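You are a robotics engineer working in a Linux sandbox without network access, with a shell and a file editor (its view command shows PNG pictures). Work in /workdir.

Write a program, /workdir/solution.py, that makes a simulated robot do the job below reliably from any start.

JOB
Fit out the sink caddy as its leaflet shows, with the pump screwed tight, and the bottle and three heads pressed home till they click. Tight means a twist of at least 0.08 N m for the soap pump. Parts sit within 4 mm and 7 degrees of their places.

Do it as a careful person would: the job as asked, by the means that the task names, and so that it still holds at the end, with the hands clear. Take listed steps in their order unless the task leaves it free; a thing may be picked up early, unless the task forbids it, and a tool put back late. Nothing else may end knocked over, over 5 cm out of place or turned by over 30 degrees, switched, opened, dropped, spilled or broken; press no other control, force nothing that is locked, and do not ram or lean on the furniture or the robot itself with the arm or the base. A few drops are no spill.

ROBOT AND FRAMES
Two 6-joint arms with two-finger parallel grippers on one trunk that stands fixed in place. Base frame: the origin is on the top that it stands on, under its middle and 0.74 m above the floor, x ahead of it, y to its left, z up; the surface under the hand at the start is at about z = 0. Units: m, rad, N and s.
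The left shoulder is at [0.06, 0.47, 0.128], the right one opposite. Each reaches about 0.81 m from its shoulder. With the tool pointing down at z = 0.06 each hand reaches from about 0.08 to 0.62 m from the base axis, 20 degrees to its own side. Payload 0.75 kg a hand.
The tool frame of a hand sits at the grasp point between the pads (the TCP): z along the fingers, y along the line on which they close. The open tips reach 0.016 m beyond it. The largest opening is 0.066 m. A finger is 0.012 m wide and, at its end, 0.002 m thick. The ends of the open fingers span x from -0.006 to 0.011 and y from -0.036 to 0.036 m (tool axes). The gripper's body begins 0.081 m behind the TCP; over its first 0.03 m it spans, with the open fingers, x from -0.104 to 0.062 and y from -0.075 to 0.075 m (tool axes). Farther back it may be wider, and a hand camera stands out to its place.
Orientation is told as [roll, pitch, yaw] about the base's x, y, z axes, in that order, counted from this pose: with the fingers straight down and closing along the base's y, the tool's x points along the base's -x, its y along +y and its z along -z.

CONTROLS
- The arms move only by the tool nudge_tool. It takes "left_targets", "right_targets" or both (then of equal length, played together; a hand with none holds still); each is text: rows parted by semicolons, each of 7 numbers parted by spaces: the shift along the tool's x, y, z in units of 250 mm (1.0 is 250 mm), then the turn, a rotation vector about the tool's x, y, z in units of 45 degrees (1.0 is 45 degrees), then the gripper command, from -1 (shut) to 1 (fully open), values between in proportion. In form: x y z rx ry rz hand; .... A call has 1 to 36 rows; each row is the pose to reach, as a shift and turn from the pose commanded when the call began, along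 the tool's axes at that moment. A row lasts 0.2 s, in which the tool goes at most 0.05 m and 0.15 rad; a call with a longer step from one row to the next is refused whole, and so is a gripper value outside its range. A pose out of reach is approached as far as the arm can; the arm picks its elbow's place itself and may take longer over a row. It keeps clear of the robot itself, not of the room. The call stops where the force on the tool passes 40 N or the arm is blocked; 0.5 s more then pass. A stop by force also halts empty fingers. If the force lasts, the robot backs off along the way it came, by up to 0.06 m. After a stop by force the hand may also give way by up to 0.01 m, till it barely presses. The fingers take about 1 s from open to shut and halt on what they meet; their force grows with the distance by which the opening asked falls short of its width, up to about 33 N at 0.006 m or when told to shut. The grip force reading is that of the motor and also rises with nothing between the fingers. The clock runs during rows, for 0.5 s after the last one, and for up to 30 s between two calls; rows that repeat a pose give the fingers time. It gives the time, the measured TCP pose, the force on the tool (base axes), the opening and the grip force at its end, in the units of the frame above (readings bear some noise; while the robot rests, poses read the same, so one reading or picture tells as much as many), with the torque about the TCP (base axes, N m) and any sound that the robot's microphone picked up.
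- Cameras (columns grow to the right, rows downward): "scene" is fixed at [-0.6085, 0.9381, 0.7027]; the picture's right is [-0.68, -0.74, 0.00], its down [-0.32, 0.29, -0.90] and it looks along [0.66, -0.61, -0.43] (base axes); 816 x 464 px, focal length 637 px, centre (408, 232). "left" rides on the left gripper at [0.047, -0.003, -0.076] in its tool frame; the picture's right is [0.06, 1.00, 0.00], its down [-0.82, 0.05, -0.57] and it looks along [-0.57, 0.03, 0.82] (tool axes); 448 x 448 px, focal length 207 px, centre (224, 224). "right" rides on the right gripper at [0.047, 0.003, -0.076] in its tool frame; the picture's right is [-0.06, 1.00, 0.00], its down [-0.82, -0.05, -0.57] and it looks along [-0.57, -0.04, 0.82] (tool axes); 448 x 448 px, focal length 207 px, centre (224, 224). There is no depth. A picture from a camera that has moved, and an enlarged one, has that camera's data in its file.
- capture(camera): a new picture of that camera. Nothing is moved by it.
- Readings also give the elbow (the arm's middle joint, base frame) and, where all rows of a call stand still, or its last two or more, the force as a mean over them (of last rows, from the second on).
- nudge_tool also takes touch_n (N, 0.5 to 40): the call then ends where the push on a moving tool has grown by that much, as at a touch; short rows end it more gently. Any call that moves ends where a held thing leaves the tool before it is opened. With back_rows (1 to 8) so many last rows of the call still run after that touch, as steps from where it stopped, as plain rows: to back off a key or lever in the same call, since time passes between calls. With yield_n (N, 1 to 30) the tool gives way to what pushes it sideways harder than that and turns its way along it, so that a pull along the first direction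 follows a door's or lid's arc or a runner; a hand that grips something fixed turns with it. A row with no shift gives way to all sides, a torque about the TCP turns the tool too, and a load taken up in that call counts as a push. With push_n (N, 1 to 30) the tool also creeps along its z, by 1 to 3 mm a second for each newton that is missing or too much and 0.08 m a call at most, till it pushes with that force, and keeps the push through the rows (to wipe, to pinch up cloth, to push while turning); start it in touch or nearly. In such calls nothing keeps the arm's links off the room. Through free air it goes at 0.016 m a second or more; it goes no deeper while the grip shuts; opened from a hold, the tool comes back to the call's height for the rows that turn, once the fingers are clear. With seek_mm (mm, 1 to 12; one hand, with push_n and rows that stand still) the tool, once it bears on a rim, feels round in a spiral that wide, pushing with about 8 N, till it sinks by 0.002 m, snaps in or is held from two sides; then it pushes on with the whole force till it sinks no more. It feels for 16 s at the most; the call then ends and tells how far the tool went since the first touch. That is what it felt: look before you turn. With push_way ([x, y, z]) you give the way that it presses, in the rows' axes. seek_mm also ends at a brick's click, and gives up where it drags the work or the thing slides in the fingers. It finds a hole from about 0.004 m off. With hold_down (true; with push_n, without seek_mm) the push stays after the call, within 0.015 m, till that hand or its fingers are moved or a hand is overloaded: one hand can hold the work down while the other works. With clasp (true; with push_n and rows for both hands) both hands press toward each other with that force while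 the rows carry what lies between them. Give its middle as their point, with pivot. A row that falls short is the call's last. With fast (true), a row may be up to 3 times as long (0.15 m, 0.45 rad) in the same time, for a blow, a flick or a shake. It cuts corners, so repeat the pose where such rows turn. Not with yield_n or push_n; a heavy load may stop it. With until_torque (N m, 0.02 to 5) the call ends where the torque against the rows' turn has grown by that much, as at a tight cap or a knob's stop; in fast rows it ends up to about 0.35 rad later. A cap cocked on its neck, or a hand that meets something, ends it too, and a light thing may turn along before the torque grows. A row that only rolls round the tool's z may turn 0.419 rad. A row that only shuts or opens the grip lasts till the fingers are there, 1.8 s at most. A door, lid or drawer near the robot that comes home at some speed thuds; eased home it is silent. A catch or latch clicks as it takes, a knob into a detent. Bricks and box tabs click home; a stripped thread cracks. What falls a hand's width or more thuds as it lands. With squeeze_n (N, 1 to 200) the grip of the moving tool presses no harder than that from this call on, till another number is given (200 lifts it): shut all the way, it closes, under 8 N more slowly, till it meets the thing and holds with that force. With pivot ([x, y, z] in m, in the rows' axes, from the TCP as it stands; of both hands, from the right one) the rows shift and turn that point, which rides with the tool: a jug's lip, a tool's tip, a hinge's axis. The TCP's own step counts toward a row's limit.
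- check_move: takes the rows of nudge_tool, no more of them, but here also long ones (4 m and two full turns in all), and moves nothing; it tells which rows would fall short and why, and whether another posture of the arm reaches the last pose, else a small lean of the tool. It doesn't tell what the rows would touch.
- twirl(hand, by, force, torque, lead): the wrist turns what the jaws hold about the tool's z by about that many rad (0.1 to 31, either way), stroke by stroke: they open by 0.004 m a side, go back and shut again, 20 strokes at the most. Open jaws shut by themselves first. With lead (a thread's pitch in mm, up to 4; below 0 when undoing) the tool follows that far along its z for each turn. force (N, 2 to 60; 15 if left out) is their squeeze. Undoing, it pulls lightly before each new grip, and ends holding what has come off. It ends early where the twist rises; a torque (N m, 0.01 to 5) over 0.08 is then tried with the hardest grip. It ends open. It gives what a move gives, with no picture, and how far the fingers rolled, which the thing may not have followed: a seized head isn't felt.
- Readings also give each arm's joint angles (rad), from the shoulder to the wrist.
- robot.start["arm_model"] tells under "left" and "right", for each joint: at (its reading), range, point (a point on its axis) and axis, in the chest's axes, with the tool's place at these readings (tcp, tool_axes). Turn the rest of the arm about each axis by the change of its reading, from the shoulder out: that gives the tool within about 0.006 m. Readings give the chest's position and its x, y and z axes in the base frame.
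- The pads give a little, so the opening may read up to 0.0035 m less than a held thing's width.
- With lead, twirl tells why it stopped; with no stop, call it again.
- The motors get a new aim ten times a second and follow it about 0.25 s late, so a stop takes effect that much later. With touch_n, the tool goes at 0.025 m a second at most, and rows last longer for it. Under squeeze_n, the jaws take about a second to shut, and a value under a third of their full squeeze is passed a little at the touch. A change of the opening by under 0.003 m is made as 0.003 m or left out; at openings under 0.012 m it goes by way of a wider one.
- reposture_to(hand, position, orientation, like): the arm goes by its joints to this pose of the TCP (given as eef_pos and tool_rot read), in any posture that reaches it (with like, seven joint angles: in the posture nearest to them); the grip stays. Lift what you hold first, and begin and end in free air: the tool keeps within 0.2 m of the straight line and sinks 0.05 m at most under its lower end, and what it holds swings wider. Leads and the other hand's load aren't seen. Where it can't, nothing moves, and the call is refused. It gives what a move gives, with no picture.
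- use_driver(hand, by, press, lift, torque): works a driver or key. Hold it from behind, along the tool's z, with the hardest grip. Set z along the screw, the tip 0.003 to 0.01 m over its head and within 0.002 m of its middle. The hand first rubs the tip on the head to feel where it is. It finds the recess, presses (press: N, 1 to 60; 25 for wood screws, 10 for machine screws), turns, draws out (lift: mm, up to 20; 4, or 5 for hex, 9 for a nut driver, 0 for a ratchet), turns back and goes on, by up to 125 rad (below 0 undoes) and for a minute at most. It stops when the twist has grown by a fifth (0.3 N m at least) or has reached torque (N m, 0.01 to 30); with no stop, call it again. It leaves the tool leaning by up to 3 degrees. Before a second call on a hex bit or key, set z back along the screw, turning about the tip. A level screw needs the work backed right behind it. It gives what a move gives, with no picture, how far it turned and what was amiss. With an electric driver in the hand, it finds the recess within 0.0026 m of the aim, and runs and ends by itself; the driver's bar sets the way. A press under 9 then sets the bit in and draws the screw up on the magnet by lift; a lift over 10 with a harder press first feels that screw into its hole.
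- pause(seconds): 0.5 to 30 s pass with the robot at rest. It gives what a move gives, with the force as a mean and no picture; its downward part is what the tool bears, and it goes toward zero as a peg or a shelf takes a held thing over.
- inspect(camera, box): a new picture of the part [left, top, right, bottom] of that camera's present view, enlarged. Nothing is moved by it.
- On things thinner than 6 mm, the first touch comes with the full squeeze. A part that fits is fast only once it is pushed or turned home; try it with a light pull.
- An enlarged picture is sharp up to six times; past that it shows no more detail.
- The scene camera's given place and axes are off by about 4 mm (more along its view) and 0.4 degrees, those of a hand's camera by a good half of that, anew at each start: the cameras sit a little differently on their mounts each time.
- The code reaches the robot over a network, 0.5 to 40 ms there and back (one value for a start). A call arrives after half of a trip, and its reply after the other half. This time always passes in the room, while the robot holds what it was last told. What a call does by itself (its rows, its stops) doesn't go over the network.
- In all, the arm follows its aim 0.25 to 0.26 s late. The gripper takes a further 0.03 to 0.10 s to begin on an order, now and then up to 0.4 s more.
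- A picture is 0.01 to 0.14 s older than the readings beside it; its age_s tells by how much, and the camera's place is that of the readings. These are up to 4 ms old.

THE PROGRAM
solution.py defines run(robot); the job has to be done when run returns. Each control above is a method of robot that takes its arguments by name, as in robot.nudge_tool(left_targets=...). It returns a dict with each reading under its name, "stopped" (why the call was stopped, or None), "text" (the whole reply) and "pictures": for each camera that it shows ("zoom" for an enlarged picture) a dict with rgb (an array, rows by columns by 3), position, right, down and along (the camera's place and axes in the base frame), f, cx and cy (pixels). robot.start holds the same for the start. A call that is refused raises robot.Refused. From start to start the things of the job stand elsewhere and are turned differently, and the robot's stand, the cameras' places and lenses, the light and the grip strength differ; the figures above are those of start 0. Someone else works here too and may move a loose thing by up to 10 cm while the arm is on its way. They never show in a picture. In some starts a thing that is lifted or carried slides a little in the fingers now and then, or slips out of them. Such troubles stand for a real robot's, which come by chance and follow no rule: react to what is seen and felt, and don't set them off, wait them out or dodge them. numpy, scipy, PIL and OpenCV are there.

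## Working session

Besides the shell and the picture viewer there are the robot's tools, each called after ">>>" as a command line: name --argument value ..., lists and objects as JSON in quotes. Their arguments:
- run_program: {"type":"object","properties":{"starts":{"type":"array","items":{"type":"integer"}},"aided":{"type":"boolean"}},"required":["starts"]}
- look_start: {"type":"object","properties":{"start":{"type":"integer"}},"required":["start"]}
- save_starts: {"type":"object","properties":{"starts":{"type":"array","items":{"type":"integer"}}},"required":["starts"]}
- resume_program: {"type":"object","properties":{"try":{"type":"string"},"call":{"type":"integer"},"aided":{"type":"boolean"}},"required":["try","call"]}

Start 0 reads:
t: 0.0
left_eef_pos: [0.3297, 0.1246, 0.2235]
left_tool_rot: [0.012, 0.009, -0.005]
left_wrist_force: [0.4, 0.5, 0.2]
left_wrist_torque: [-0.01, 0.01, 0.02]
left_finger_gap: 0.066
left_finger_force: 0.0
left_joint angles: [0.908, 0.288, 0.0, 1.201, 0.0, 1.669, 0.902]
left_elbow: [0.148, 0.358, 0.3988]
right_eef_pos: [0.3366, -0.1039, 0.2234]
right_tool_rot: [-0.011, 0.007, 0.005]
right_wrist_force: [-0.4, 0.0, -1.1]
right_wrist_torque: [0.0, 0.02, 0.01]
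right_finger_gap: 0.066
right_finger_force: 0.1
right_joint angles: [0.923, 0.37, 0.0, 1.079, 0.0, 1.709, 0.918]
right_elbow: [0.159, -0.3388, 0.386]
chest position: [0.0002, -0.0002, 0.1279]
chest axes: [[1.0, -0.0002, 0.0], [0.0002, 1.0, 0.0], [0.0, 0.0, 1.0]]
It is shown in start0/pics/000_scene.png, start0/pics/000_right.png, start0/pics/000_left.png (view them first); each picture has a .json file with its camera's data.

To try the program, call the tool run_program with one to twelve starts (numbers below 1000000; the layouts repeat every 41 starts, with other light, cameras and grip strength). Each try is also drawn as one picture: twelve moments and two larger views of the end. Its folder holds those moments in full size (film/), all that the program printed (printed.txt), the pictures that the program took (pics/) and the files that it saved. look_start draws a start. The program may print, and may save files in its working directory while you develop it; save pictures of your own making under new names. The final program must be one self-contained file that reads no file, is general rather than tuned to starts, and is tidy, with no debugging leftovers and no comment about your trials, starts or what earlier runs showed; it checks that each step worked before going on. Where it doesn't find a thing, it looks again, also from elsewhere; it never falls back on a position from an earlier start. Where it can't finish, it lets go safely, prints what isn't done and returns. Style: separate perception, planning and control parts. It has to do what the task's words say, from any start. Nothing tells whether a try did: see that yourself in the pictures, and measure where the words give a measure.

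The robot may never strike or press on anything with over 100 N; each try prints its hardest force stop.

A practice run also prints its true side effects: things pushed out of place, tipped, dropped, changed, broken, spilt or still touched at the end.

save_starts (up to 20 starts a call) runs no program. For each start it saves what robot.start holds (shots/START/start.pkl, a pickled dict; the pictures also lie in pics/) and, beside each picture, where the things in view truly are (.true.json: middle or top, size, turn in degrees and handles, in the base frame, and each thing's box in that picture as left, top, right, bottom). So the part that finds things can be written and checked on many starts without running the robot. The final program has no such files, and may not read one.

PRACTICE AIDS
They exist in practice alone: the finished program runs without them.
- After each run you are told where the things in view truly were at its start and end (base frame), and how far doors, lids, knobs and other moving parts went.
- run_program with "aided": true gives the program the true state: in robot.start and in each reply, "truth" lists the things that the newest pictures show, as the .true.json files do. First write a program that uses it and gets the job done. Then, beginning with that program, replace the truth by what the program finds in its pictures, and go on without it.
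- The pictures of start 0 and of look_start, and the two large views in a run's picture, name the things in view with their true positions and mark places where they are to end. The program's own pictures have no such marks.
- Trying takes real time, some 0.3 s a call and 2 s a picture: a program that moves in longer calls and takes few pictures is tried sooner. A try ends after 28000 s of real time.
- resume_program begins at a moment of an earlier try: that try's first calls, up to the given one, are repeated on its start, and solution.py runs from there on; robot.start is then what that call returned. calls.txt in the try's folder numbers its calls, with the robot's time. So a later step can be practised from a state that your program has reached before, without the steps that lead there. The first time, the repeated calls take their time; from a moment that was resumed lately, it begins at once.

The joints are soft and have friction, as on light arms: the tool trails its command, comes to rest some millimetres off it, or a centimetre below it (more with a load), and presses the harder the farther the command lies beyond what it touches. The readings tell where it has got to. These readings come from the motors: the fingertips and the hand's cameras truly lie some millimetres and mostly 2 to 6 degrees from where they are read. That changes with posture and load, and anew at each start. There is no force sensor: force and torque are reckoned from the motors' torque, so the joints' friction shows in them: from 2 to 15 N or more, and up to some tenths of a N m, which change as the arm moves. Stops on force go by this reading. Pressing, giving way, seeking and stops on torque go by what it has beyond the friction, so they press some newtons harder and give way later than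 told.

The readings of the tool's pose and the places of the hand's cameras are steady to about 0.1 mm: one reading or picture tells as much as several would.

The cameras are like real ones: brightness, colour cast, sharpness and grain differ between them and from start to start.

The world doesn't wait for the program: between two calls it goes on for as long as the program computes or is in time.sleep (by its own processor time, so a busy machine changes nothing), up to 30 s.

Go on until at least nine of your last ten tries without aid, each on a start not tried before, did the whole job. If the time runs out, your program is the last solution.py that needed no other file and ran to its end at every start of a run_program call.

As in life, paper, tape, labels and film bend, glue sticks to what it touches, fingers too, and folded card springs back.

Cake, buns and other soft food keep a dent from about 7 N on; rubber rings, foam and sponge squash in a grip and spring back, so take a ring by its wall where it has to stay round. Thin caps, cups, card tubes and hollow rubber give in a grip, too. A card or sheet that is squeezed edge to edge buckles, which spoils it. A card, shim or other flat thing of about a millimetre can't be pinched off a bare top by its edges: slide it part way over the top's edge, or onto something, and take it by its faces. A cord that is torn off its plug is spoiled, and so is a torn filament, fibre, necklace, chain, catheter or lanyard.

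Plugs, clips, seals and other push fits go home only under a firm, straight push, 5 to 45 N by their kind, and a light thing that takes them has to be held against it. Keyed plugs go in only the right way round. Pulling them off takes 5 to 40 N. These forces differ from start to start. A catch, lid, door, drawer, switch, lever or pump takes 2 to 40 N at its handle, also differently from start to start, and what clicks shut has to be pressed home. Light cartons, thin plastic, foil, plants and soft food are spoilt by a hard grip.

```bash
cd /workdir; ls -laR . | head -50; for f in start0/pics/*.json; do echo $f; cat $f; echo; done; nproc; free -g; python3 -c "import sys,numpy,scipy,cv2;print(sys.version,numpy.__version__,scipy.__version__,cv2.__version__)"
```

```text
.:
total 16
drwxr-xr-x  4 agent agent 4096 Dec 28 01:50 .
drwxr-xr-x 22 root  root  4096 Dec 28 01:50 ..
drwxr-xr-x  2 agent agent 4096 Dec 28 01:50 pics
drwxr-xr-x  3 agent agent 4096 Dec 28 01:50 start0

./pics:
total 8
drwxr-xr-x 2 agent agent 4096 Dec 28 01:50 .
drwxr-xr-x 4 agent agent 4096 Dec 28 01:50 ..

./start0:
total 12
drwxr-xr-x 3 agent agent 4096 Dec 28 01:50 .
drwxr-xr-x 4 agent agent 4096 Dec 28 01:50 ..
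drwxr-xr-x 2 agent agent 4096 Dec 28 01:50 pics

./start0/pics:
total 1088
drwxr-xr-x 2 agent agent   4096 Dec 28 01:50 .
drwxr-xr-x 3 agent agent   4096 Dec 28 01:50 ..
-rw-r--r-- 1 agent agent    198 Jan  1  1970 000_left.json
-rw-r--r-- 1 agent agent 282970 Jan  1  1970 000_left.png
-rw-r--r-- 1 agent agent    200 Jan  1  1970 000_right.json
-rw-r--r-- 1 agent agent 318346 Jan  1  1970 000_right.png
-rw-r--r-- 1 agent agent    200 Jan  1  1970 000_scene.json
-rw-r--r-- 1 agent agent 483963 Jan  1  1970 000_scene.png
start0/pics/000_left.json
{"position": [0.2832, 0.1214, 0.2998], "right": [-0.0524, 0.9986, 0.0133], "down": [0.8218, 0.0355, 0.5687], "along": [0.5675, 0.0408, -0.8224], "f": 206.7, "cx": 224.0, "cy": 224.0, "age_s": 0.107}
start0/pics/000_right.json
{"position": [0.2897, -0.1015, 0.2995], "right": [0.0567, 0.9983, -0.0112], "down": [0.8204, -0.0401, 0.5704], "along": [0.569, -0.0415, -0.8213], "f": 206.7, "cx": 224.0, "cy": 224.0, "age_s": 0.106}
start0/pics/000_scene.json
{"position": [-0.6085, 0.9381, 0.7027], "right": [-0.6754, -0.7374, 0.0], "down": [-0.3204, 0.2935, -0.9007], "along": [0.6642, -0.6083, -0.4345], "f": 637.4, "cx": 408.0, "cy": 232.0, "age_s": 0.117}
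2
               total        used        free      shared  buff/cache   available
Mem:               3           0           3           0           0           3
Swap:              0           0           0
3.13.15 (main, Aug  5 2026, 12:25:43) [GCC 15.3.0] 2.3.5 1.16.1 4.12.0
```

View /workdir/start0/pics/000_scene.png

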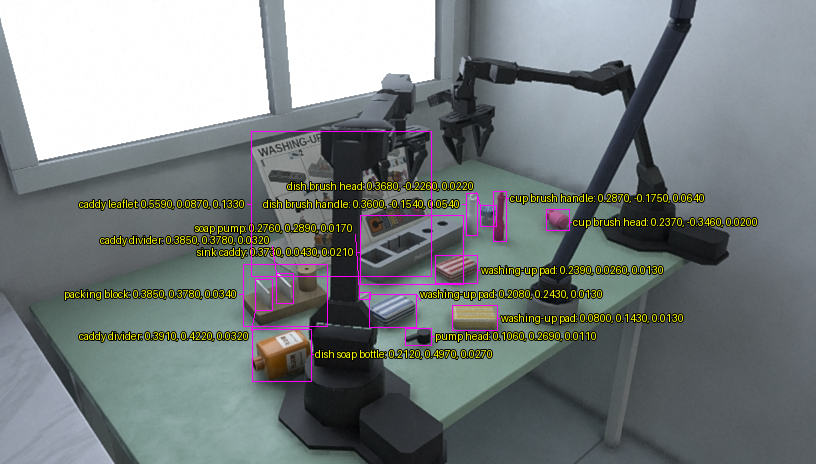

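View /workdir/start0/pics/000_right.png

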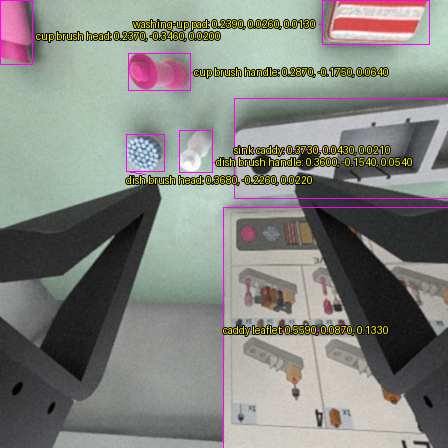

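View /workdir/start0/pics/000_left.png

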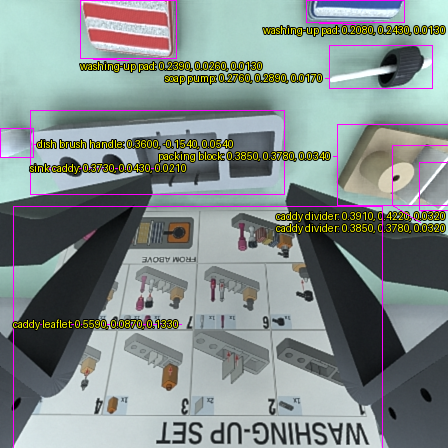

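>>> save_starts --starts '[0,1,2,3,4,5,6,7,8,9,10,11,12,13,14,15,16,17,18,19]'

```text
shots/0: start.pkl, pics/000_scene.true.json, pics/000_right.true.json, pics/000_left.true.json
shots/1: start.pkl, pics/000_scene.true.json, pics/000_right.true.json, pics/000_left.true.json
shots/2: start.pkl, pics/000_scene.true.json, pics/000_right.true.json, pics/000_left.true.json
shots/3: start.pkl, pics/000_scene.true.json, pics/000_right.true.json, pics/000_left.true.json
shots/4: start.pkl, pics/000_scene.true.json, pics/000_right.true.json, pics/000_left.true.json
shots/5: start.pkl, pics/000_scene.true.json, pics/000_right.true.json, pics/000_left.true.json
shots/6: start.pkl, pics/000_scene.true.json, pics/000_right.true.json, pics/000_left.true.json
shots/7: start.pkl, pics/000_scene.true.json, pics/000_right.true.json, pics/000_left.true.json
shots/8: start.pkl, pics/000_scene.true.json, pics/000_right.true.json, pics/000_left.true.json
shots/9: start.pkl, pics/000_scene.true.json, pics/000_right.true.json, pics/000_left.true.json
shots/10: start.pkl, pics/000_scene.true.json, pics/000_right.true.json, pics/000_left.true.json
shots/11: start.pkl, pics/000_scene.true.json, pics/000_right.true.json, pics/000_left.true.json
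shots/12: start.pkl, pics/000_scene.true.json, pics/000_right.true.json, pics/000_left.true.json
shots/13: start.pkl, pics/000_scene.true.json, pics/000_right.true.json, pics/000_left.true.json
shots/14: start.pkl, pics/000_scene.true.json, pics/000_right.true.json, pics/000_left.true.json
shots/15: start.pkl, pics/000_scene.true.json, pics/000_right.true.json, pics/000_left.true.json
shots/16: start.pkl, pics/000_scene.true.json, pics/000_right.true.json, pics/000_left.true.json
shots/17: start.pkl, pics/000_scene.true.json, pics/000_right.true.json, pics/000_left.true.json
shots/18: start.pkl, pics/000_scene.true.json, pics/000_right.true.json, pics/000_left.true.json
shots/19: start.pkl, pics/000_scene.true.json, pics/000_right.true.json, pics/000_left.true.json
```

>>> look_start --start 1

```text
t: 0.0
left_eef_pos: [0.3496, 0.0454, 0.2223]
left_tool_rot: [0.016, 0.01, -0.005]
left_wrist_force: [-0.6, 0.5, -1.0]
left_wrist_torque: [-0.05, -0.03, -0.02]
left_finger_gap: 0.066
left_finger_force: 0.2
left_joint angles: [0.972, 0.674, 0.0, 0.569, 0.0, 1.918, 0.967]
left_elbow: [0.192, 0.277, 0.3249]
right_eef_pos: [0.3757, -0.3701, 0.2559]
right_tool_rot: [-0.007, 0.012, 0.002]
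right_wrist_force: [-0.7, -0.8, 0.4]
right_wrist_torque: [0.0, 0.01, 0.02]
right_finger_gap: 0.066
right_finger_force: 0.0
right_joint angles: [0.307, -0.08, 0.0, 1.573, -0.002, 1.665, 0.305]
right_elbow: [0.0929, -0.459, 0.4321]
chest position: [0.0, -0.0, 0.1279]
chest axes: [[1.0, -0.0002, 0.0], [0.0002, 1.0, 0.0], [0.0, 0.0, 1.0]]
pictures: runs/002_start1/pics/000_scene.png, runs/002_start1/pics/000_right.png, runs/002_start1/pics/000_left.png
```

```bash
cd /workdir; ls shots/0 shots/0/pics; cat shots/0/pics/000_scene.true.json; echo; python3 -c "
import pickle
d=pickle.load(open('shots/0/start.pkl','rb'))
for k,v in d.items():
    if k=='pictures':
        for c,p in v.items(): print(c,{a:(b if a!='rgb' else b.shape) for a,b in p.items()})
    else: print(k,repr(v))
"
```

```text
shots/0:
pics
start.pkl

shots/0/pics:
000_left.json
000_left.png
000_left.true.json
000_right.json
000_right.png
000_right.true.json
000_scene.json
000_scene.png
000_scene.true.json
{"time_s": 0.0, "things": [{"name": "sink caddy", "centre": [0.373, 0.043, 0.021], "size": [0.3, 0.088, 0.042], "yaw": -85.0, "tilt": 0, "foot_top_z": [0.0, 0.042], "box": [360, 215, 463, 284]}, {"name": "caddy divider", "centre": [0.391, 0.422, 0.032], "size": [0.004, 0.069, 0.056], "yaw": -98.0, "tilt": 0, "foot_top_z": [0.004, 0.06], "box": [255, 279, 272, 310]}, {"name": "caddy divider", "centre": [0.385, 0.378, 0.032], "size": [0.004, 0.069, 0.056], "yaw": -98.0, "tilt": 0, "foot_top_z": [0.004, 0.06], "box": [276, 273, 293, 303]}, {"name": "washing-up pad", "centre": [0.208, 0.243, 0.013], "size": [0.026, 0.056, 0.085], "yaw": -88.0, "tilt": 90, "foot_top_z": [0.0, 0.026], "box": [369, 294, 416, 327]}, {"name": "washing-up pad", "centre": [0.08, 0.143, 0.013], "size": [0.026, 0.056, 0.085], "yaw": -88.0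, "tilt": 90, "foot_top_z": [0.0, 0.026], "box": [452, 305, 497, 330]}, {"name": "washing-up pad", "centre": [0.239, 0.026, 0.013], "size": [0.026, 0.056, 0.085], "yaw": 166.0, "tilt": 90, "foot_top_z": [0.0, 0.026], "box": [435, 255, 477, 283]}, {"name": "dish brush handle", "centre": [0.36, -0.154, 0.054], "size": [0.026, 0.026, 0.107], "yaw": -66.0, "tilt": 0, "foot_top_z": [0.0, 0.107], "box": [466, 193, 477, 235]}, {"name": "cup brush handle", "centre": [0.287, -0.175, 0.064], "size": [0.026, 0.026, 0.127], "yaw": -64.0, "tilt": 0, "foot_top_z": [0.0, 0.127], "box": [493, 191, 506, 241]}, {"name": "dish soap bottle", "centre": [0.212, 0.497, 0.027], "size": [0.054, 0.054, 0.096], "yaw": 81.0, "tilt": 90, "foot_top_z": [0.0, 0.054], "box": [252, 329, 311, 381]}, {"name": "soap pump", "centre": [0.276, 0.289, 0.017], "size": [0.034, 0.034, 0.104], "yaw": -80.0, "tilt": 90, "foot_top_z": [0.0, 0.034], "box": [359, 292, 370, 299]}, {"name": "pump head", "centre": [0.106, 0.269, 0.011], "size": [0.053, 0.026, 0.021], "yaw": 79.0, "tilt": 0, "foot_top_z": [0.0, 0.021], "box": [405, 328, 431, 345]}, {"name": "dish brush head", "centre": [0.368, -0.226, 0.022], "size": [0.042, 0.042, 0.043], "yaw": -173.0, "tilt": 0, "foot_top_z": [0.0, 0.043], "box": [480, 205, 496, 226]}, {"name": "cup brush head", "centre": [0.237, -0.346, 0.02], "size": [0.04, 0.04, 0.06], "yaw": -19.0, "tilt": 90, "foot_top_z": [0.0, 0.04], "box": [546, 209, 569, 230]}, {"name": "caddy leaflet", "centre": [0.559, 0.087, 0.133], "size": [0.42, 0.193, 0.265], "yaw": -88.0, "tilt": 0, "foot_top_z": [0.0, 0.265], "box": [251, 131, 431, 276]}, {"name": "packing block", "centre": [0.385, 0.378, 0.034], "size": [0.15, 0.088, 0.068], "yaw": -98.0, "tilt": 0, "foot_top_z": [0.0, 0.068], "box": [243, 264, 327, 326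]}]}
stopped None
text 't: 0.0\nleft_eef_pos: [0.3297, 0.1246, 0.2235]\nleft_tool_rot: [0.012, 0.009, -0.005]\nleft_wrist_force: [0.4, 0.5, 0.2]\nleft_wrist_torque: [-0.01, 0.01, 0.02]\nleft_finger_gap: 0.066\nleft_finger_force: 0.0\nleft_joint angles: [0.908, 0.288, 0.0, 1.201, 0.0, 1.669, 0.902]\nleft_elbow: [0.148, 0.358, 0.3988]\nright_eef_pos: [0.3366, -0.1039, 0.2234]\nright_tool_rot: [-0.011, 0.007, 0.005]\nright_wrist_force: [-0.4, 0.0, -1.1]\nright_wrist_torque: [0.0, 0.02, 0.01]\nright_finger_gap: 0.066\nright_finger_force: 0.1\nright_joint angles: [0.923, 0.37, 0.0, 1.079, 0.0, 1.709, 0.918]\nright_elbow: [0.159, -0.3388, 0.386]\nchest position: [0.0002, -0.0002, 0.1279]\nchest axes: [[1.0, -0.0002, 0.0], [0.0002, 1.0, 0.0], [0.0, 0.0, 1.0]]'
t 0.0
left_eef_pos [0.3297, 0.1246, 0.2235]
left_tool_rot [0.012, 0.009, -0.005]
left_wrist_force [0.4, 0.5, 0.2]
left_wrist_torque [-0.01, 0.01, 0.02]
left_finger_gap 0.066
left_finger_force 0.0
left_joint angles [0.908, 0.288, 0.0, 1.201, 0.0, 1.669, 0.902]
left_elbow [0.148, 0.358, 0.3988]
right_eef_pos [0.3366, -0.1039, 0.2234]
right_tool_rot [-0.011, 0.007, 0.005]
right_wrist_force [-0.4, 0.0, -1.1]
right_wrist_torque [0.0, 0.02, 0.01]
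right_finger_gap 0.066
right_finger_force 0.1
right_joint angles [0.923, 0.37, 0.0, 1.079, 0.0, 1.709, 0.918]
right_elbow [0.159, -0.3388, 0.386]
chest position [0.0002, -0.0002, 0.1279]
chest axes [[1.0, -0.0002, 0.0], [0.0002, 1.0, 0.0], [0.0, 0.0, 1.0]]
scene {'position': array([-0.6085,  0.9381,  0.7027]), 'right': array([-0.6754, -0.7374,  0.    ]), 'down': array([-0.3204,  0.2935, -0.9007]), 'along': array([ 0.6642, -0.6083, -0.4345]), 'f': 637.4, 'cx': 408.0, 'cy': 232.0, 'age_s': 0.117, 'rgb': (464, 816, 3)}
right {'position': array([ 0.2897, -0.1015,  0.2995]), 'right': array([ 0.0567,  0.9983, -0.0112]), 'down': array([ 0.8204, -0.0401,  0.5704]), 'along': array([ 0.569 , -0.0415, -0.8213]), 'f': 206.7, 'cx': 224.0, 'cy': 224.0, 'age_s': 0.106, 'rgb': (448, 448, 3)}
left {'position': array([0.2832, 0.1214, 0.2998]), 'right': array([-0.0524,  0.9986,  0.0133]), 'down': array([0.8218, 0.0355, 0.5687]), 'along': array([ 0.5675,  0.0408, -0.8224]), 'f': 206.7, 'cx': 224.0, 'cy': 224.0, 'age_s': 0.107, 'rgb': (448, 448, 3)}
arm_model {'left': {'at': [0.90827, 0.28833, 0.0, 1.20061, 0.00035, 1.66871, 0.90164], 'range': [[-3.05433, 3.05433], [-1.81514, 1.22173], [0.0, 0.0], [0.03491, 3.10669], [-3.05433, 3.05433], [-1.8326, 2.19911], [-3.05433, 3.05433]], 'point': [[0.06, 0.47, -0.048], [0.06, 0.47, 0.0], [0.06, 0.47, 0.0], [0.1476, 0.3577, 0.2707], [0.2702, 0.2006, 0.287], [0.3315, 0.122, 0.2952], [0.3305, 0.1233, 0.1905]], 'axis': [[0.0, 0.0, -1.0], [0.7884, 0.6151, 0.0], [0.0, 0.0, 0.0], [0.7884, 0.6151, 0.0], [-0.6131, 0.7858, -0.0817], [0.7884, 0.6151, -0.0004], [0.0103, -0.0125, 0.9999]], 'slides': [False, False, False, False, False, False, False], 'tcp': [0.3296, 0.1245, 0.0955], 'tool_axes': [[-0.9999, 0.0058, 0.0095], [0.0059, 0.9999, 0.0125], [-0.0095, 0.0125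, -0.9999]]}, 'right': {'at': [0.92415, 0.36914, 0.0, 1.07792, -0.00017, 1.7085, 0.91839], 'range': [[-3.05433, 3.05433], [-1.81514, 1.22173], [0.0, 0.0], [0.03491, 3.10669], [-3.05433, 3.05433], [-1.8326, 2.19911], [-3.05433, 3.05433]], 'point': [[0.06, -0.47, -0.048], [0.06, -0.47, 0.0], [0.06, -0.47, 0.0], [0.1587, -0.3393, 0.2583], [0.2783, -0.1809, 0.283], [0.3381, -0.1017, 0.2953], [0.3372, -0.1029, 0.1906]], 'axis': [[0.0, 0.0, 1.0], [-0.7981, 0.6026, 0.0], [0.0, 0.0, 0.0], [-0.7981, 0.6026, 0.0], [0.598, 0.792, 0.1233], [-0.7981, 0.6026, -0.0002], [-0.0083, -0.0113, -0.9999]], 'slides': [False, False, False, False, False, False, False], 'tcp': [0.3365, -0.1039, 0.0956], 'tool_axes': [[-1.0, -0.0048, 0.0076], [-0.0049, 0.9999, -0.0113], [-0.0075, -0.0113, -0.9999]]}}
```

View /workdir/runs/002_start1/pics/000_scene.png

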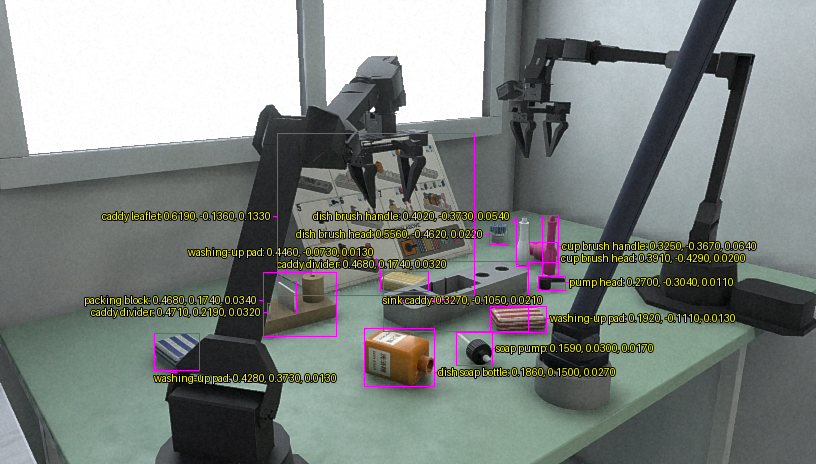

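>>> save_starts --starts '[20,21,22,23,24,25,26,27,28,29,30,31,32,33,34,35,36,37,38,39]'

```text
shots/20: start.pkl, pics/000_scene.true.json, pics/000_right.true.json, pics/000_left.true.json
shots/21: start.pkl, pics/000_scene.true.json, pics/000_right.true.json, pics/000_left.true.json
shots/22: start.pkl, pics/000_scene.true.json, pics/000_right.true.json, pics/000_left.true.json
shots/23: start.pkl, pics/000_scene.true.json, pics/000_right.true.json, pics/000_left.true.json
shots/24: start.pkl, pics/000_scene.true.json, pics/000_right.true.json, pics/000_left.true.json
shots/25: start.pkl, pics/000_scene.true.json, pics/000_right.true.json, pics/000_left.true.json
shots/26: start.pkl, pics/000_scene.true.json, pics/000_right.true.json, pics/000_left.true.json
shots/27: start.pkl, pics/000_scene.true.json, pics/000_right.true.json, pics/000_left.true.json
shots/28: start.pkl, pics/000_scene.true.json, pics/000_right.true.json, pics/000_left.true.json
shots/29: start.pkl, pics/000_scene.true.json, pics/000_right.true.json, pics/000_left.true.json
shots/30: start.pkl, pics/000_scene.true.json, pics/000_right.true.json, pics/000_left.true.json
shots/31: start.pkl, pics/000_scene.true.json, pics/000_right.true.json, pics/000_left.true.json
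shots/32: start.pkl, pics/000_scene.true.json, pics/000_right.true.json, pics/000_left.true.json
shots/33: start.pkl, pics/000_scene.true.json, pics/000_right.true.json, pics/000_left.true.json
shots/34: start.pkl, pics/000_scene.true.json, pics/000_right.true.json, pics/000_left.true.json
shots/35: start.pkl, pics/000_scene.true.json, pics/000_right.true.json, pics/000_left.true.json
shots/36: start.pkl, pics/000_scene.true.json, pics/000_right.true.json, pics/000_left.true.json
shots/37: start.pkl, pics/000_scene.true.json, pics/000_right.true.json, pics/000_left.true.json
shots/38: start.pkl, pics/000_scene.true.json, pics/000_right.true.json, pics/000_left.true.json
shots/39: start.pkl, pics/000_scene.true.json, pics/000_right.true.json, pics/000_left.true.json
```

>>> save_starts --starts '[40,41,42,43,44,45,82,83]'

```text
shots/40: start.pkl, pics/000_scene.true.json, pics/000_right.true.json, pics/000_left.true.json
shots/41: start.pkl, pics/000_scene.true.json, pics/000_right.true.json, pics/000_left.true.json
shots/42: start.pkl, pics/000_scene.true.json, pics/000_right.true.json, pics/000_left.true.json
shots/43: start.pkl, pics/000_scene.true.json, pics/000_right.true.json, pics/000_left.true.json
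shots/44: start.pkl, pics/000_scene.true.json, pics/000_right.true.json, pics/000_left.true.json
shots/45: start.pkl, pics/000_scene.true.json, pics/000_right.true.json, pics/000_left.true.json
shots/82: start.pkl, pics/000_scene.true.json, pics/000_right.true.json, pics/000_left.true.json
shots/83: start.pkl, pics/000_scene.true.json, pics/000_right.true.json, pics/000_left.true.json
```

```bash
cd /workdir; mkdir -p dev; cat > dev/layouts.py <<'E'
import json,glob,pickle,numpy as np,cv2,os
def things(s):
    out=[]
    for c in ['scene','left','right']:
        for t in json.load(open(f'shots/{s}/pics/000_{c}.true.json'))['things']:
            if not any(o['name']==t['name'] and np.allclose(o['centre'],t['centre']) for o in out): out.append(t)
    return out
if __name__=='__main__':
    S=sorted(int(x) for x in os.listdir('shots'))
    for s in [0,1,2,3,41,42,82]:
        print('---',s)
        for t in things(s): print('  ',t['name'],t['centre'],t['size'],t['yaw'],t['tilt'],t['foot_top_z'])
    from collections import defaultdict
    D=defaultdict(list)
    for s in S:
        for t in things(s): D[t['name']].append((s,t))
    for n,L in D.items():
        c=np.array([t['centre'] for s,t in L])
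        print(n,len(L),c.min(0),c.max(0),set((tuple(t['size']),t['tilt'],tuple(t['foot_top_z'])) for s,t in L))
E
python3 dev/layouts.py; python3 -c "import matplotlib; print(matplotlib.__version__)"; pip list 2>/dev/null; which gcc g++ cc
```

```text
--- 0
   sink caddy [0.373, 0.043, 0.021] [0.3, 0.088, 0.042] -85.0 0 [0.0, 0.042]
   caddy divider [0.391, 0.422, 0.032] [0.004, 0.069, 0.056] -98.0 0 [0.004, 0.06]
   caddy divider [0.385, 0.378, 0.032] [0.004, 0.069, 0.056] -98.0 0 [0.004, 0.06]
   washing-up pad [0.208, 0.243, 0.013] [0.026, 0.056, 0.085] -88.0 90 [0.0, 0.026]
   washing-up pad [0.08, 0.143, 0.013] [0.026, 0.056, 0.085] -88.0 90 [0.0, 0.026]
   washing-up pad [0.239, 0.026, 0.013] [0.026, 0.056, 0.085] 166.0 90 [0.0, 0.026]
   dish brush handle [0.36, -0.154, 0.054] [0.026, 0.026, 0.107] -66.0 0 [0.0, 0.107]
   cup brush handle [0.287, -0.175, 0.064] [0.026, 0.026, 0.127] -64.0 0 [0.0, 0.127]
   dish soap bottle [0.212, 0.497, 0.027] [0.054, 0.054, 0.096] 81.0 90 [0.0, 0.054]
   soap pump [0.276, 0.289, 0.017] [0.034, 0.034, 0.104] -80.0 90 [0.0, 0.034]
   pump head [0.106, 0.269, 0.011] [0.053, 0.026, 0.021] 79.0 0 [0.0, 0.021]
   dish brush head [0.368, -0.226, 0.022] [0.042, 0.042, 0.043] -173.0 0 [0.0, 0.043]
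   cup brush head [0.237, -0.346, 0.02] [0.04, 0.04, 0.06] -19.0 90 [0.0, 0.04]
   caddy leaflet [0.559, 0.087, 0.133] [0.42, 0.193, 0.265] -88.0 0 [0.0, 0.265]
   packing block [0.385, 0.378, 0.034] [0.15, 0.088, 0.068] -98.0 0 [0.0, 0.068]
--- 1
   sink caddy [0.327, -0.105, 0.021] [0.3, 0.088, 0.042] -89.0 0 [0.0, 0.042]
   caddy divider [0.471, 0.219, 0.032] [0.004, 0.069, 0.056] -95.0 0 [0.004, 0.06]
   caddy divider [0.468, 0.174, 0.032] [0.004, 0.069, 0.056] -95.0 0 [0.004, 0.06]
   washing-up pad [0.428, 0.373, 0.013] [0.026, 0.056, 0.085] -164.0 90 [0.0, 0.026]
   washing-up pad [0.446, -0.073, 0.013] [0.026, 0.056, 0.085] 173.0 90 [0.0, 0.026]
   washing-up pad [0.192, -0.111, 0.013] [0.026, 0.056, 0.085] 19.0 90 [0.0, 0.026]
   dish brush handle [0.402, -0.373, 0.054] [0.026, 0.026, 0.107] -76.0 0 [0.0, 0.107]
   cup brush handle [0.325, -0.367, 0.064] [0.026, 0.026, 0.127] -99.0 0 [0.0, 0.127]
   dish soap bottle [0.186, 0.15, 0.027] [0.054, 0.054, 0.096] -161.0 90 [0.0, 0.054]
   soap pump [0.159, 0.03, 0.017] [0.034, 0.034, 0.104] -18.0 90 [0.0, 0.034]
   pump head [0.27, -0.304, 0.011] [0.053, 0.026, 0.021] -127.0 0 [0.0, 0.021]
   dish brush head [0.556, -0.462, 0.022] [0.042, 0.042, 0.043] 88.0 0 [0.0, 0.043]
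   cup brush head [0.391, -0.429, 0.02] [0.04, 0.04, 0.06] -6.0 90 [0.0, 0.04]
   packing block [0.468, 0.174, 0.034] [0.15, 0.088, 0.068] -95.0 0 [0.0, 0.068]
   caddy leaflet [0.619, -0.136, 0.133] [0.42, 0.193, 0.265] -89.0 0 [0.0, 0.265]
--- 2
   sink caddy [0.341, 0.05, 0.021] [0.3, 0.088, 0.042] 118.0 0 [0.0, 0.042]
   caddy divider [0.417, 0.352, 0.032] [0.004, 0.069, 0.056] -88.0 0 [0.004, 0.06]
   caddy divider [0.419, 0.307, 0.032] [0.004, 0.069, 0.056] -88.0 0 [0.004, 0.06]
   washing-up pad [0.096, 0.23, 0.013] [0.026, 0.056, 0.085] 34.0 90 [0.0, 0.026]
   washing-up pad [0.338, 0.573, 0.013] [0.026, 0.056, 0.085] 149.0 90 [0.0, 0.026]
   washing-up pad [0.298, 0.357, 0.013] [0.026, 0.056, 0.085] -134.0 90 [0.0, 0.026]
   dish brush handle [0.412, -0.149, 0.054] [0.026, 0.026, 0.107] -96.0 0 [0.0, 0.107]
   cup brush handle [0.393, -0.197, 0.064] [0.026, 0.026, 0.127] -97.0 0 [0.0, 0.127]
   dish soap bottle [0.145, 0.034, 0.027] [0.054, 0.054, 0.096] -58.0 90 [0.0, 0.054]
   soap pump [0.354, 0.308, 0.017] [0.034, 0.034, 0.104] 99.0 90 [0.0, 0.034]
   pump head [0.098, -0.205, 0.011] [0.053, 0.026, 0.021] 159.0 0 [0.0, 0.021]
   dish brush head [0.297, -0.19, 0.022] [0.042, 0.042, 0.043] 76.0 0 [0.0, 0.043]
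   cup brush head [0.463, -0.212, 0.02] [0.04, 0.04, 0.06] -165.0 90 [0.0, 0.04]
   packing block [0.419, 0.307, 0.034] [0.15, 0.088, 0.068] -88.0 0 [0.0, 0.068]
   caddy leaflet [0.61, 0.125, 0.133] [0.42, 0.193, 0.265] -88.0 0 [0.0, 0.265]
--- 3
   sink caddy [0.316, 0.123, 0.021] [0.3, 0.088, 0.042] -90.0 0 [0.0, 0.042]
   caddy divider [0.394, 0.44, 0.032] [0.004, 0.069, 0.056] -78.0 0 [0.004, 0.06]
   caddy divider [0.404, 0.396, 0.032] [0.004, 0.069, 0.056] -78.0 0 [0.004, 0.06]
   washing-up pad [0.047, 0.169, 0.013] [0.026, 0.056, 0.085] 96.0 90 [0.0, 0.026]
   washing-up pad [0.2, 0.071, 0.013] [0.026, 0.056, 0.085] 173.0 90 [0.0, 0.026]
   washing-up pad [0.181, 0.221, 0.013] [0.026, 0.056, 0.085] -58.0 90 [0.0, 0.026]
   dish brush handle [0.402, -0.159, 0.054] [0.026, 0.026, 0.107] -105.0 0 [0.0, 0.107]
   cup brush handle [0.455, -0.245, 0.064] [0.026, 0.026, 0.127] -92.0 0 [0.0, 0.127]
   dish soap bottle [0.293, 0.39, 0.027] [0.054, 0.054, 0.096] 103.0 90 [0.0, 0.054]
   soap pump [0.42, 0.08, 0.017] [0.034, 0.034, 0.104] -179.0 90 [0.0, 0.034]
   pump head [0.219, -0.134, 0.011] [0.053, 0.026, 0.021] 115.0 0 [0.0, 0.021]
   dish brush head [0.397, -0.287, 0.022] [0.042, 0.042, 0.043] 108.0 0 [0.0, 0.043]
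   cup brush head [0.157, -0.009, 0.02] [0.04, 0.04, 0.06] -164.0 90 [0.0, 0.04]
   packing block [0.404, 0.396, 0.034] [0.15, 0.088, 0.068] -78.0 0 [0.0, 0.068]
   caddy leaflet [0.6, 0.201, 0.133] [0.42, 0.193, 0.265] -87.0 0 [0.0, 0.265]
--- 41
   sink caddy [0.373, 0.043, 0.021] [0.3, 0.088, 0.042] -85.0 0 [0.0, 0.042]
   caddy divider [0.391, 0.422, 0.032] [0.004, 0.069, 0.056] -98.0 0 [0.004, 0.06]
   caddy divider [0.385, 0.378, 0.032] [0.004, 0.069, 0.056] -98.0 0 [0.004, 0.06]
   washing-up pad [0.208, 0.243, 0.013] [0.026, 0.056, 0.085] -88.0 90 [0.0, 0.026]
   washing-up pad [0.08, 0.143, 0.013] [0.026, 0.056, 0.085] -88.0 90 [0.0, 0.026]
   washing-up pad [0.239, 0.026, 0.013] [0.026, 0.056, 0.085] 166.0 90 [0.0, 0.026]
   dish brush handle [0.36, -0.154, 0.054] [0.026, 0.026, 0.107] -66.0 0 [0.0, 0.107]
   cup brush handle [0.287, -0.175, 0.064] [0.026, 0.026, 0.127] -64.0 0 [0.0, 0.127]
   soap pump [0.276, 0.289, 0.017] [0.034, 0.034, 0.104] -80.0 90 [0.0, 0.034]
   pump head [0.106, 0.269, 0.011] [0.053, 0.026, 0.021] 79.0 0 [0.0, 0.021]
   dish brush head [0.368, -0.226, 0.022] [0.042, 0.042, 0.043] -173.0 0 [0.0, 0.043]
   cup brush head [0.237, -0.346, 0.02] [0.04, 0.04, 0.06] -19.0 90 [0.0, 0.04]
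   caddy leaflet [0.559, 0.087, 0.133] [0.42, 0.193, 0.265] -88.0 0 [0.0, 0.265]
   packing block [0.385, 0.378, 0.034] [0.15, 0.088, 0.068] -98.0 0 [0.0, 0.068]
--- 42
   sink caddy [0.327, -0.105, 0.021] [0.3, 0.088, 0.042] -89.0 0 [0.0, 0.042]
   caddy divider [0.471, 0.219, 0.032] [0.004, 0.069, 0.056] -95.0 0 [0.004, 0.06]
   caddy divider [0.468, 0.174, 0.032] [0.004, 0.069, 0.056] -95.0 0 [0.004, 0.06]
   washing-up pad [0.428, 0.373, 0.013] [0.026, 0.056, 0.085] -164.0 90 [0.0, 0.026]
   washing-up pad [0.446, -0.073, 0.013] [0.026, 0.056, 0.085] 173.0 90 [0.0, 0.026]
   washing-up pad [0.192, -0.111, 0.013] [0.026, 0.056, 0.085] 19.0 90 [0.0, 0.026]
   dish brush handle [0.402, -0.373, 0.054] [0.026, 0.026, 0.107] -76.0 0 [0.0, 0.107]
   cup brush handle [0.325, -0.367, 0.064] [0.026, 0.026, 0.127] -99.0 0 [0.0, 0.127]
   dish soap bottle [0.186, 0.15, 0.027] [0.054, 0.054, 0.096] -161.0 90 [0.0, 0.054]
   soap pump [0.159, 0.03, 0.017] [0.034, 0.034, 0.104] -18.0 90 [0.0, 0.034]
   pump head [0.27, -0.304, 0.011] [0.053, 0.026, 0.021] -127.0 0 [0.0, 0.021]
   dish brush head [0.556, -0.462, 0.022] [0.042, 0.042, 0.043] 88.0 0 [0.0, 0.043]
   cup brush head [0.391, -0.429, 0.02] [0.04, 0.04, 0.06] -6.0 90 [0.0, 0.04]
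   packing block [0.468, 0.174, 0.034] [0.15, 0.088, 0.068] -95.0 0 [0.0, 0.068]
   caddy leaflet [0.619, -0.136, 0.133] [0.42, 0.193, 0.265] -89.0 0 [0.0, 0.265]
--- 82
   sink caddy [0.373, 0.043, 0.021] [0.3, 0.088, 0.042] -85.0 0 [0.0, 0.042]
   caddy divider [0.391, 0.422, 0.032] [0.004, 0.069, 0.056] -98.0 0 [0.004, 0.06]
   caddy divider [0.385, 0.378, 0.032] [0.004, 0.069, 0.056] -98.0 0 [0.004, 0.06]
   washing-up pad [0.208, 0.243, 0.013] [0.026, 0.056, 0.085] -88.0 90 [0.0, 0.026]
   washing-up pad [0.08, 0.143, 0.013] [0.026, 0.056, 0.085] -88.0 90 [0.0, 0.026]
   washing-up pad [0.239, 0.026, 0.013] [0.026, 0.056, 0.085] 166.0 90 [0.0, 0.026]
   dish brush handle [0.36, -0.154, 0.054] [0.026, 0.026, 0.107] -66.0 0 [0.0, 0.107]
   cup brush handle [0.287, -0.175, 0.064] [0.026, 0.026, 0.127] -64.0 0 [0.0, 0.127]
   dish soap bottle [0.212, 0.497, 0.027] [0.054, 0.054, 0.096] 81.0 90 [0.0, 0.054]
   soap pump [0.276, 0.289, 0.017] [0.034, 0.034, 0.104] -80.0 90 [0.0, 0.034]
   pump head [0.106, 0.269, 0.011] [0.053, 0.026, 0.021] 79.0 0 [0.0, 0.021]
   dish brush head [0.368, -0.226, 0.022] [0.042, 0.042, 0.043] -173.0 0 [0.0, 0.043]
   cup brush head [0.237, -0.346, 0.02] [0.04, 0.04, 0.06] -19.0 90 [0.0, 0.04]
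   caddy leaflet [0.559, 0.087, 0.133] [0.42, 0.193, 0.265] -88.0 0 [0.0, 0.265]
   packing block [0.385, 0.378, 0.034] [0.15, 0.088, 0.068] -98.0 0 [0.0, 0.068]
sink caddy 48 [ 0.139 -0.225  0.021] [0.441 0.266 0.021] {((0.3, 0.088, 0.042), 0, (0.0, 0.042))}
caddy divider 96 [0.298 0.111 0.032] [0.529 0.474 0.032] {((0.004, 0.069, 0.056), 0, (0.004, 0.06))}
washing-up pad 142 [ 0.005 -0.186  0.013] [0.618 0.573 0.043] {((0.026, 0.056, 0.085), 0, (0.0, 0.085)), ((0.026, 0.056, 0.085), 90, (0.0, 0.026))}
dish brush handle 48 [ 0.243 -0.389  0.054] [ 0.463 -0.03   0.054] {((0.026, 0.026, 0.107), 0, (0.0, 0.107))}
cup brush handle 48 [ 0.178 -0.435  0.064] [ 0.533 -0.143  0.064] {((0.026, 0.026, 0.127), 0, (0.0, 0.127))}
dish soap bottle 47 [-0.007 -0.239  0.027] [0.457 0.497 0.027] {((0.054, 0.054, 0.096), 90, (0.0, 0.054))}
soap pump 47 [ 0.012 -0.117  0.017] [0.552 0.492 0.017] {((0.034, 0.034, 0.104), 90, (0.0, 0.034)), ((0.034, 0.034, 0.104), 90, (-0.003, 0.037))}
pump head 48 [ 0.068 -0.346  0.011] [0.462 0.269 0.011] {((0.053, 0.026, 0.021), 0, (0.0, 0.021))}
dish brush head 45 [ 0.003 -0.493  0.022] [0.566 0.073 0.022] {((0.042, 0.042, 0.043), 0, (0.0, 0.043))}
cup brush head 48 [ 0.063 -0.558  0.02 ] [ 0.53  -0.009  0.02 ] {((0.04, 0.04, 0.06), 90, (0.0, 0.04))}
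caddy leaflet 47 [ 0.5   -0.17   0.133] [0.626 0.201 0.133] {((0.42, 0.193, 0.265), 0, (0.0, 0.265))}
packing block 48 [0.303 0.111 0.034] [0.529 0.437 0.034] {((0.15, 0.088, 0.068), 0, (0.0, 0.068))}Traceback (most recent call last):
  File "<string>", line 1, in <module>
    import matplotlib; print(matplotlib.__version__)
    ^^^^^^^^^^^^^^^^^
ModuleNotFoundError: No module named 'matplotlib'
which: no gcc in (/usr/local/sbin:/usr/local/bin:/usr/sbin:/usr/bin:/sbin:/bin)
which: no g++ in (/usr/local/sbin:/usr/local/bin:/usr/sbin:/usr/bin:/sbin:/bin)
which: no cc in (/usr/local/sbin:/usr/local/bin:/usr/sbin:/usr/bin:/sbin:/bin)
```

```bash
cd /workdir; cat > dev/plan.py <<'E'
import sys; sys.path.insert(0,'dev')
from layouts import *
def draw(s,sc=500):
    W,H=int(1.3*sc),int(0.9*sc)
    im=np.full((H,W,3),255,np.uint8)
    P=lambda x,y:(int((0.65-y)*sc),int((0.8-x)*sc))
    for y in(0.47,-0.47): cv2.circle(im,P(0.06,y),int(0.06*sc),(0,0,0),2)
    cv2.circle(im,P(0,0),3,(0,0,0),-1)
    col={'sink caddy':(90,90,90),'caddy divider':(0,0,0),'washing-up pad':(0,200,200),'dish brush handle':(200,200,0),'cup brush handle':(200,0,200),'dish soap bottle':(0,120,255),'soap pump':(0,0,0),'pump head':(0,0,200),'dish brush head':(255,0,0),'cup brush head':(255,0,255),'caddy leaflet':(0,150,0),'packing block':(50,100,150)}
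    for t in things(s):
        c=np.array(t['centre'][:2]);a=np.radians(t['yaw']);sx,sy,sz=t['size']
        if t['tilt']==90: sx=sz
        u=np.array([np.cos(a),np.sin(a)]);v=np.array([-u[1],u[0]])
        pts=np.array([P(*(c+i*u*sx/2+j*v*sy/2)) for i,j in[(1,1),(1,-1),(-1,-1),(-1,1)]])
        cv2.polylines(im,[pts],True,col[t['name']],2); cv2.line(im,P(*c),P(*(c+u*sx/2)),col[t['name']],1)
    d=pickle.load(open(f'shots/{s}/start.pkl','rb'))
    for h in('left','right'): cv2.drawMarker(im,P(*d[h+'_eef_pos'][:2]),(0,0,255),cv2.MARKER_CROSS,10)
    cv2.putText(im,str(s),(5,25),0,0.9,(0,0,0),2); cv2.rectangle(im,(0,0),(W-1,H-1),(0,0,0))
    return im
if __name__=='__main__':
    for k in range(2):
        ims=[draw(s,330) for s in range(21*k,21*k+21)]
        ims+= [ims[0]*0+255]*(24-len(ims))
        cv2.imwrite(f'dev/plan{k}.png',np.vstack([np.hstack(ims[i*4:i*4+4]) for i in range(6)]))
E
python3 dev/plan.py
```

```text
(no output)
```

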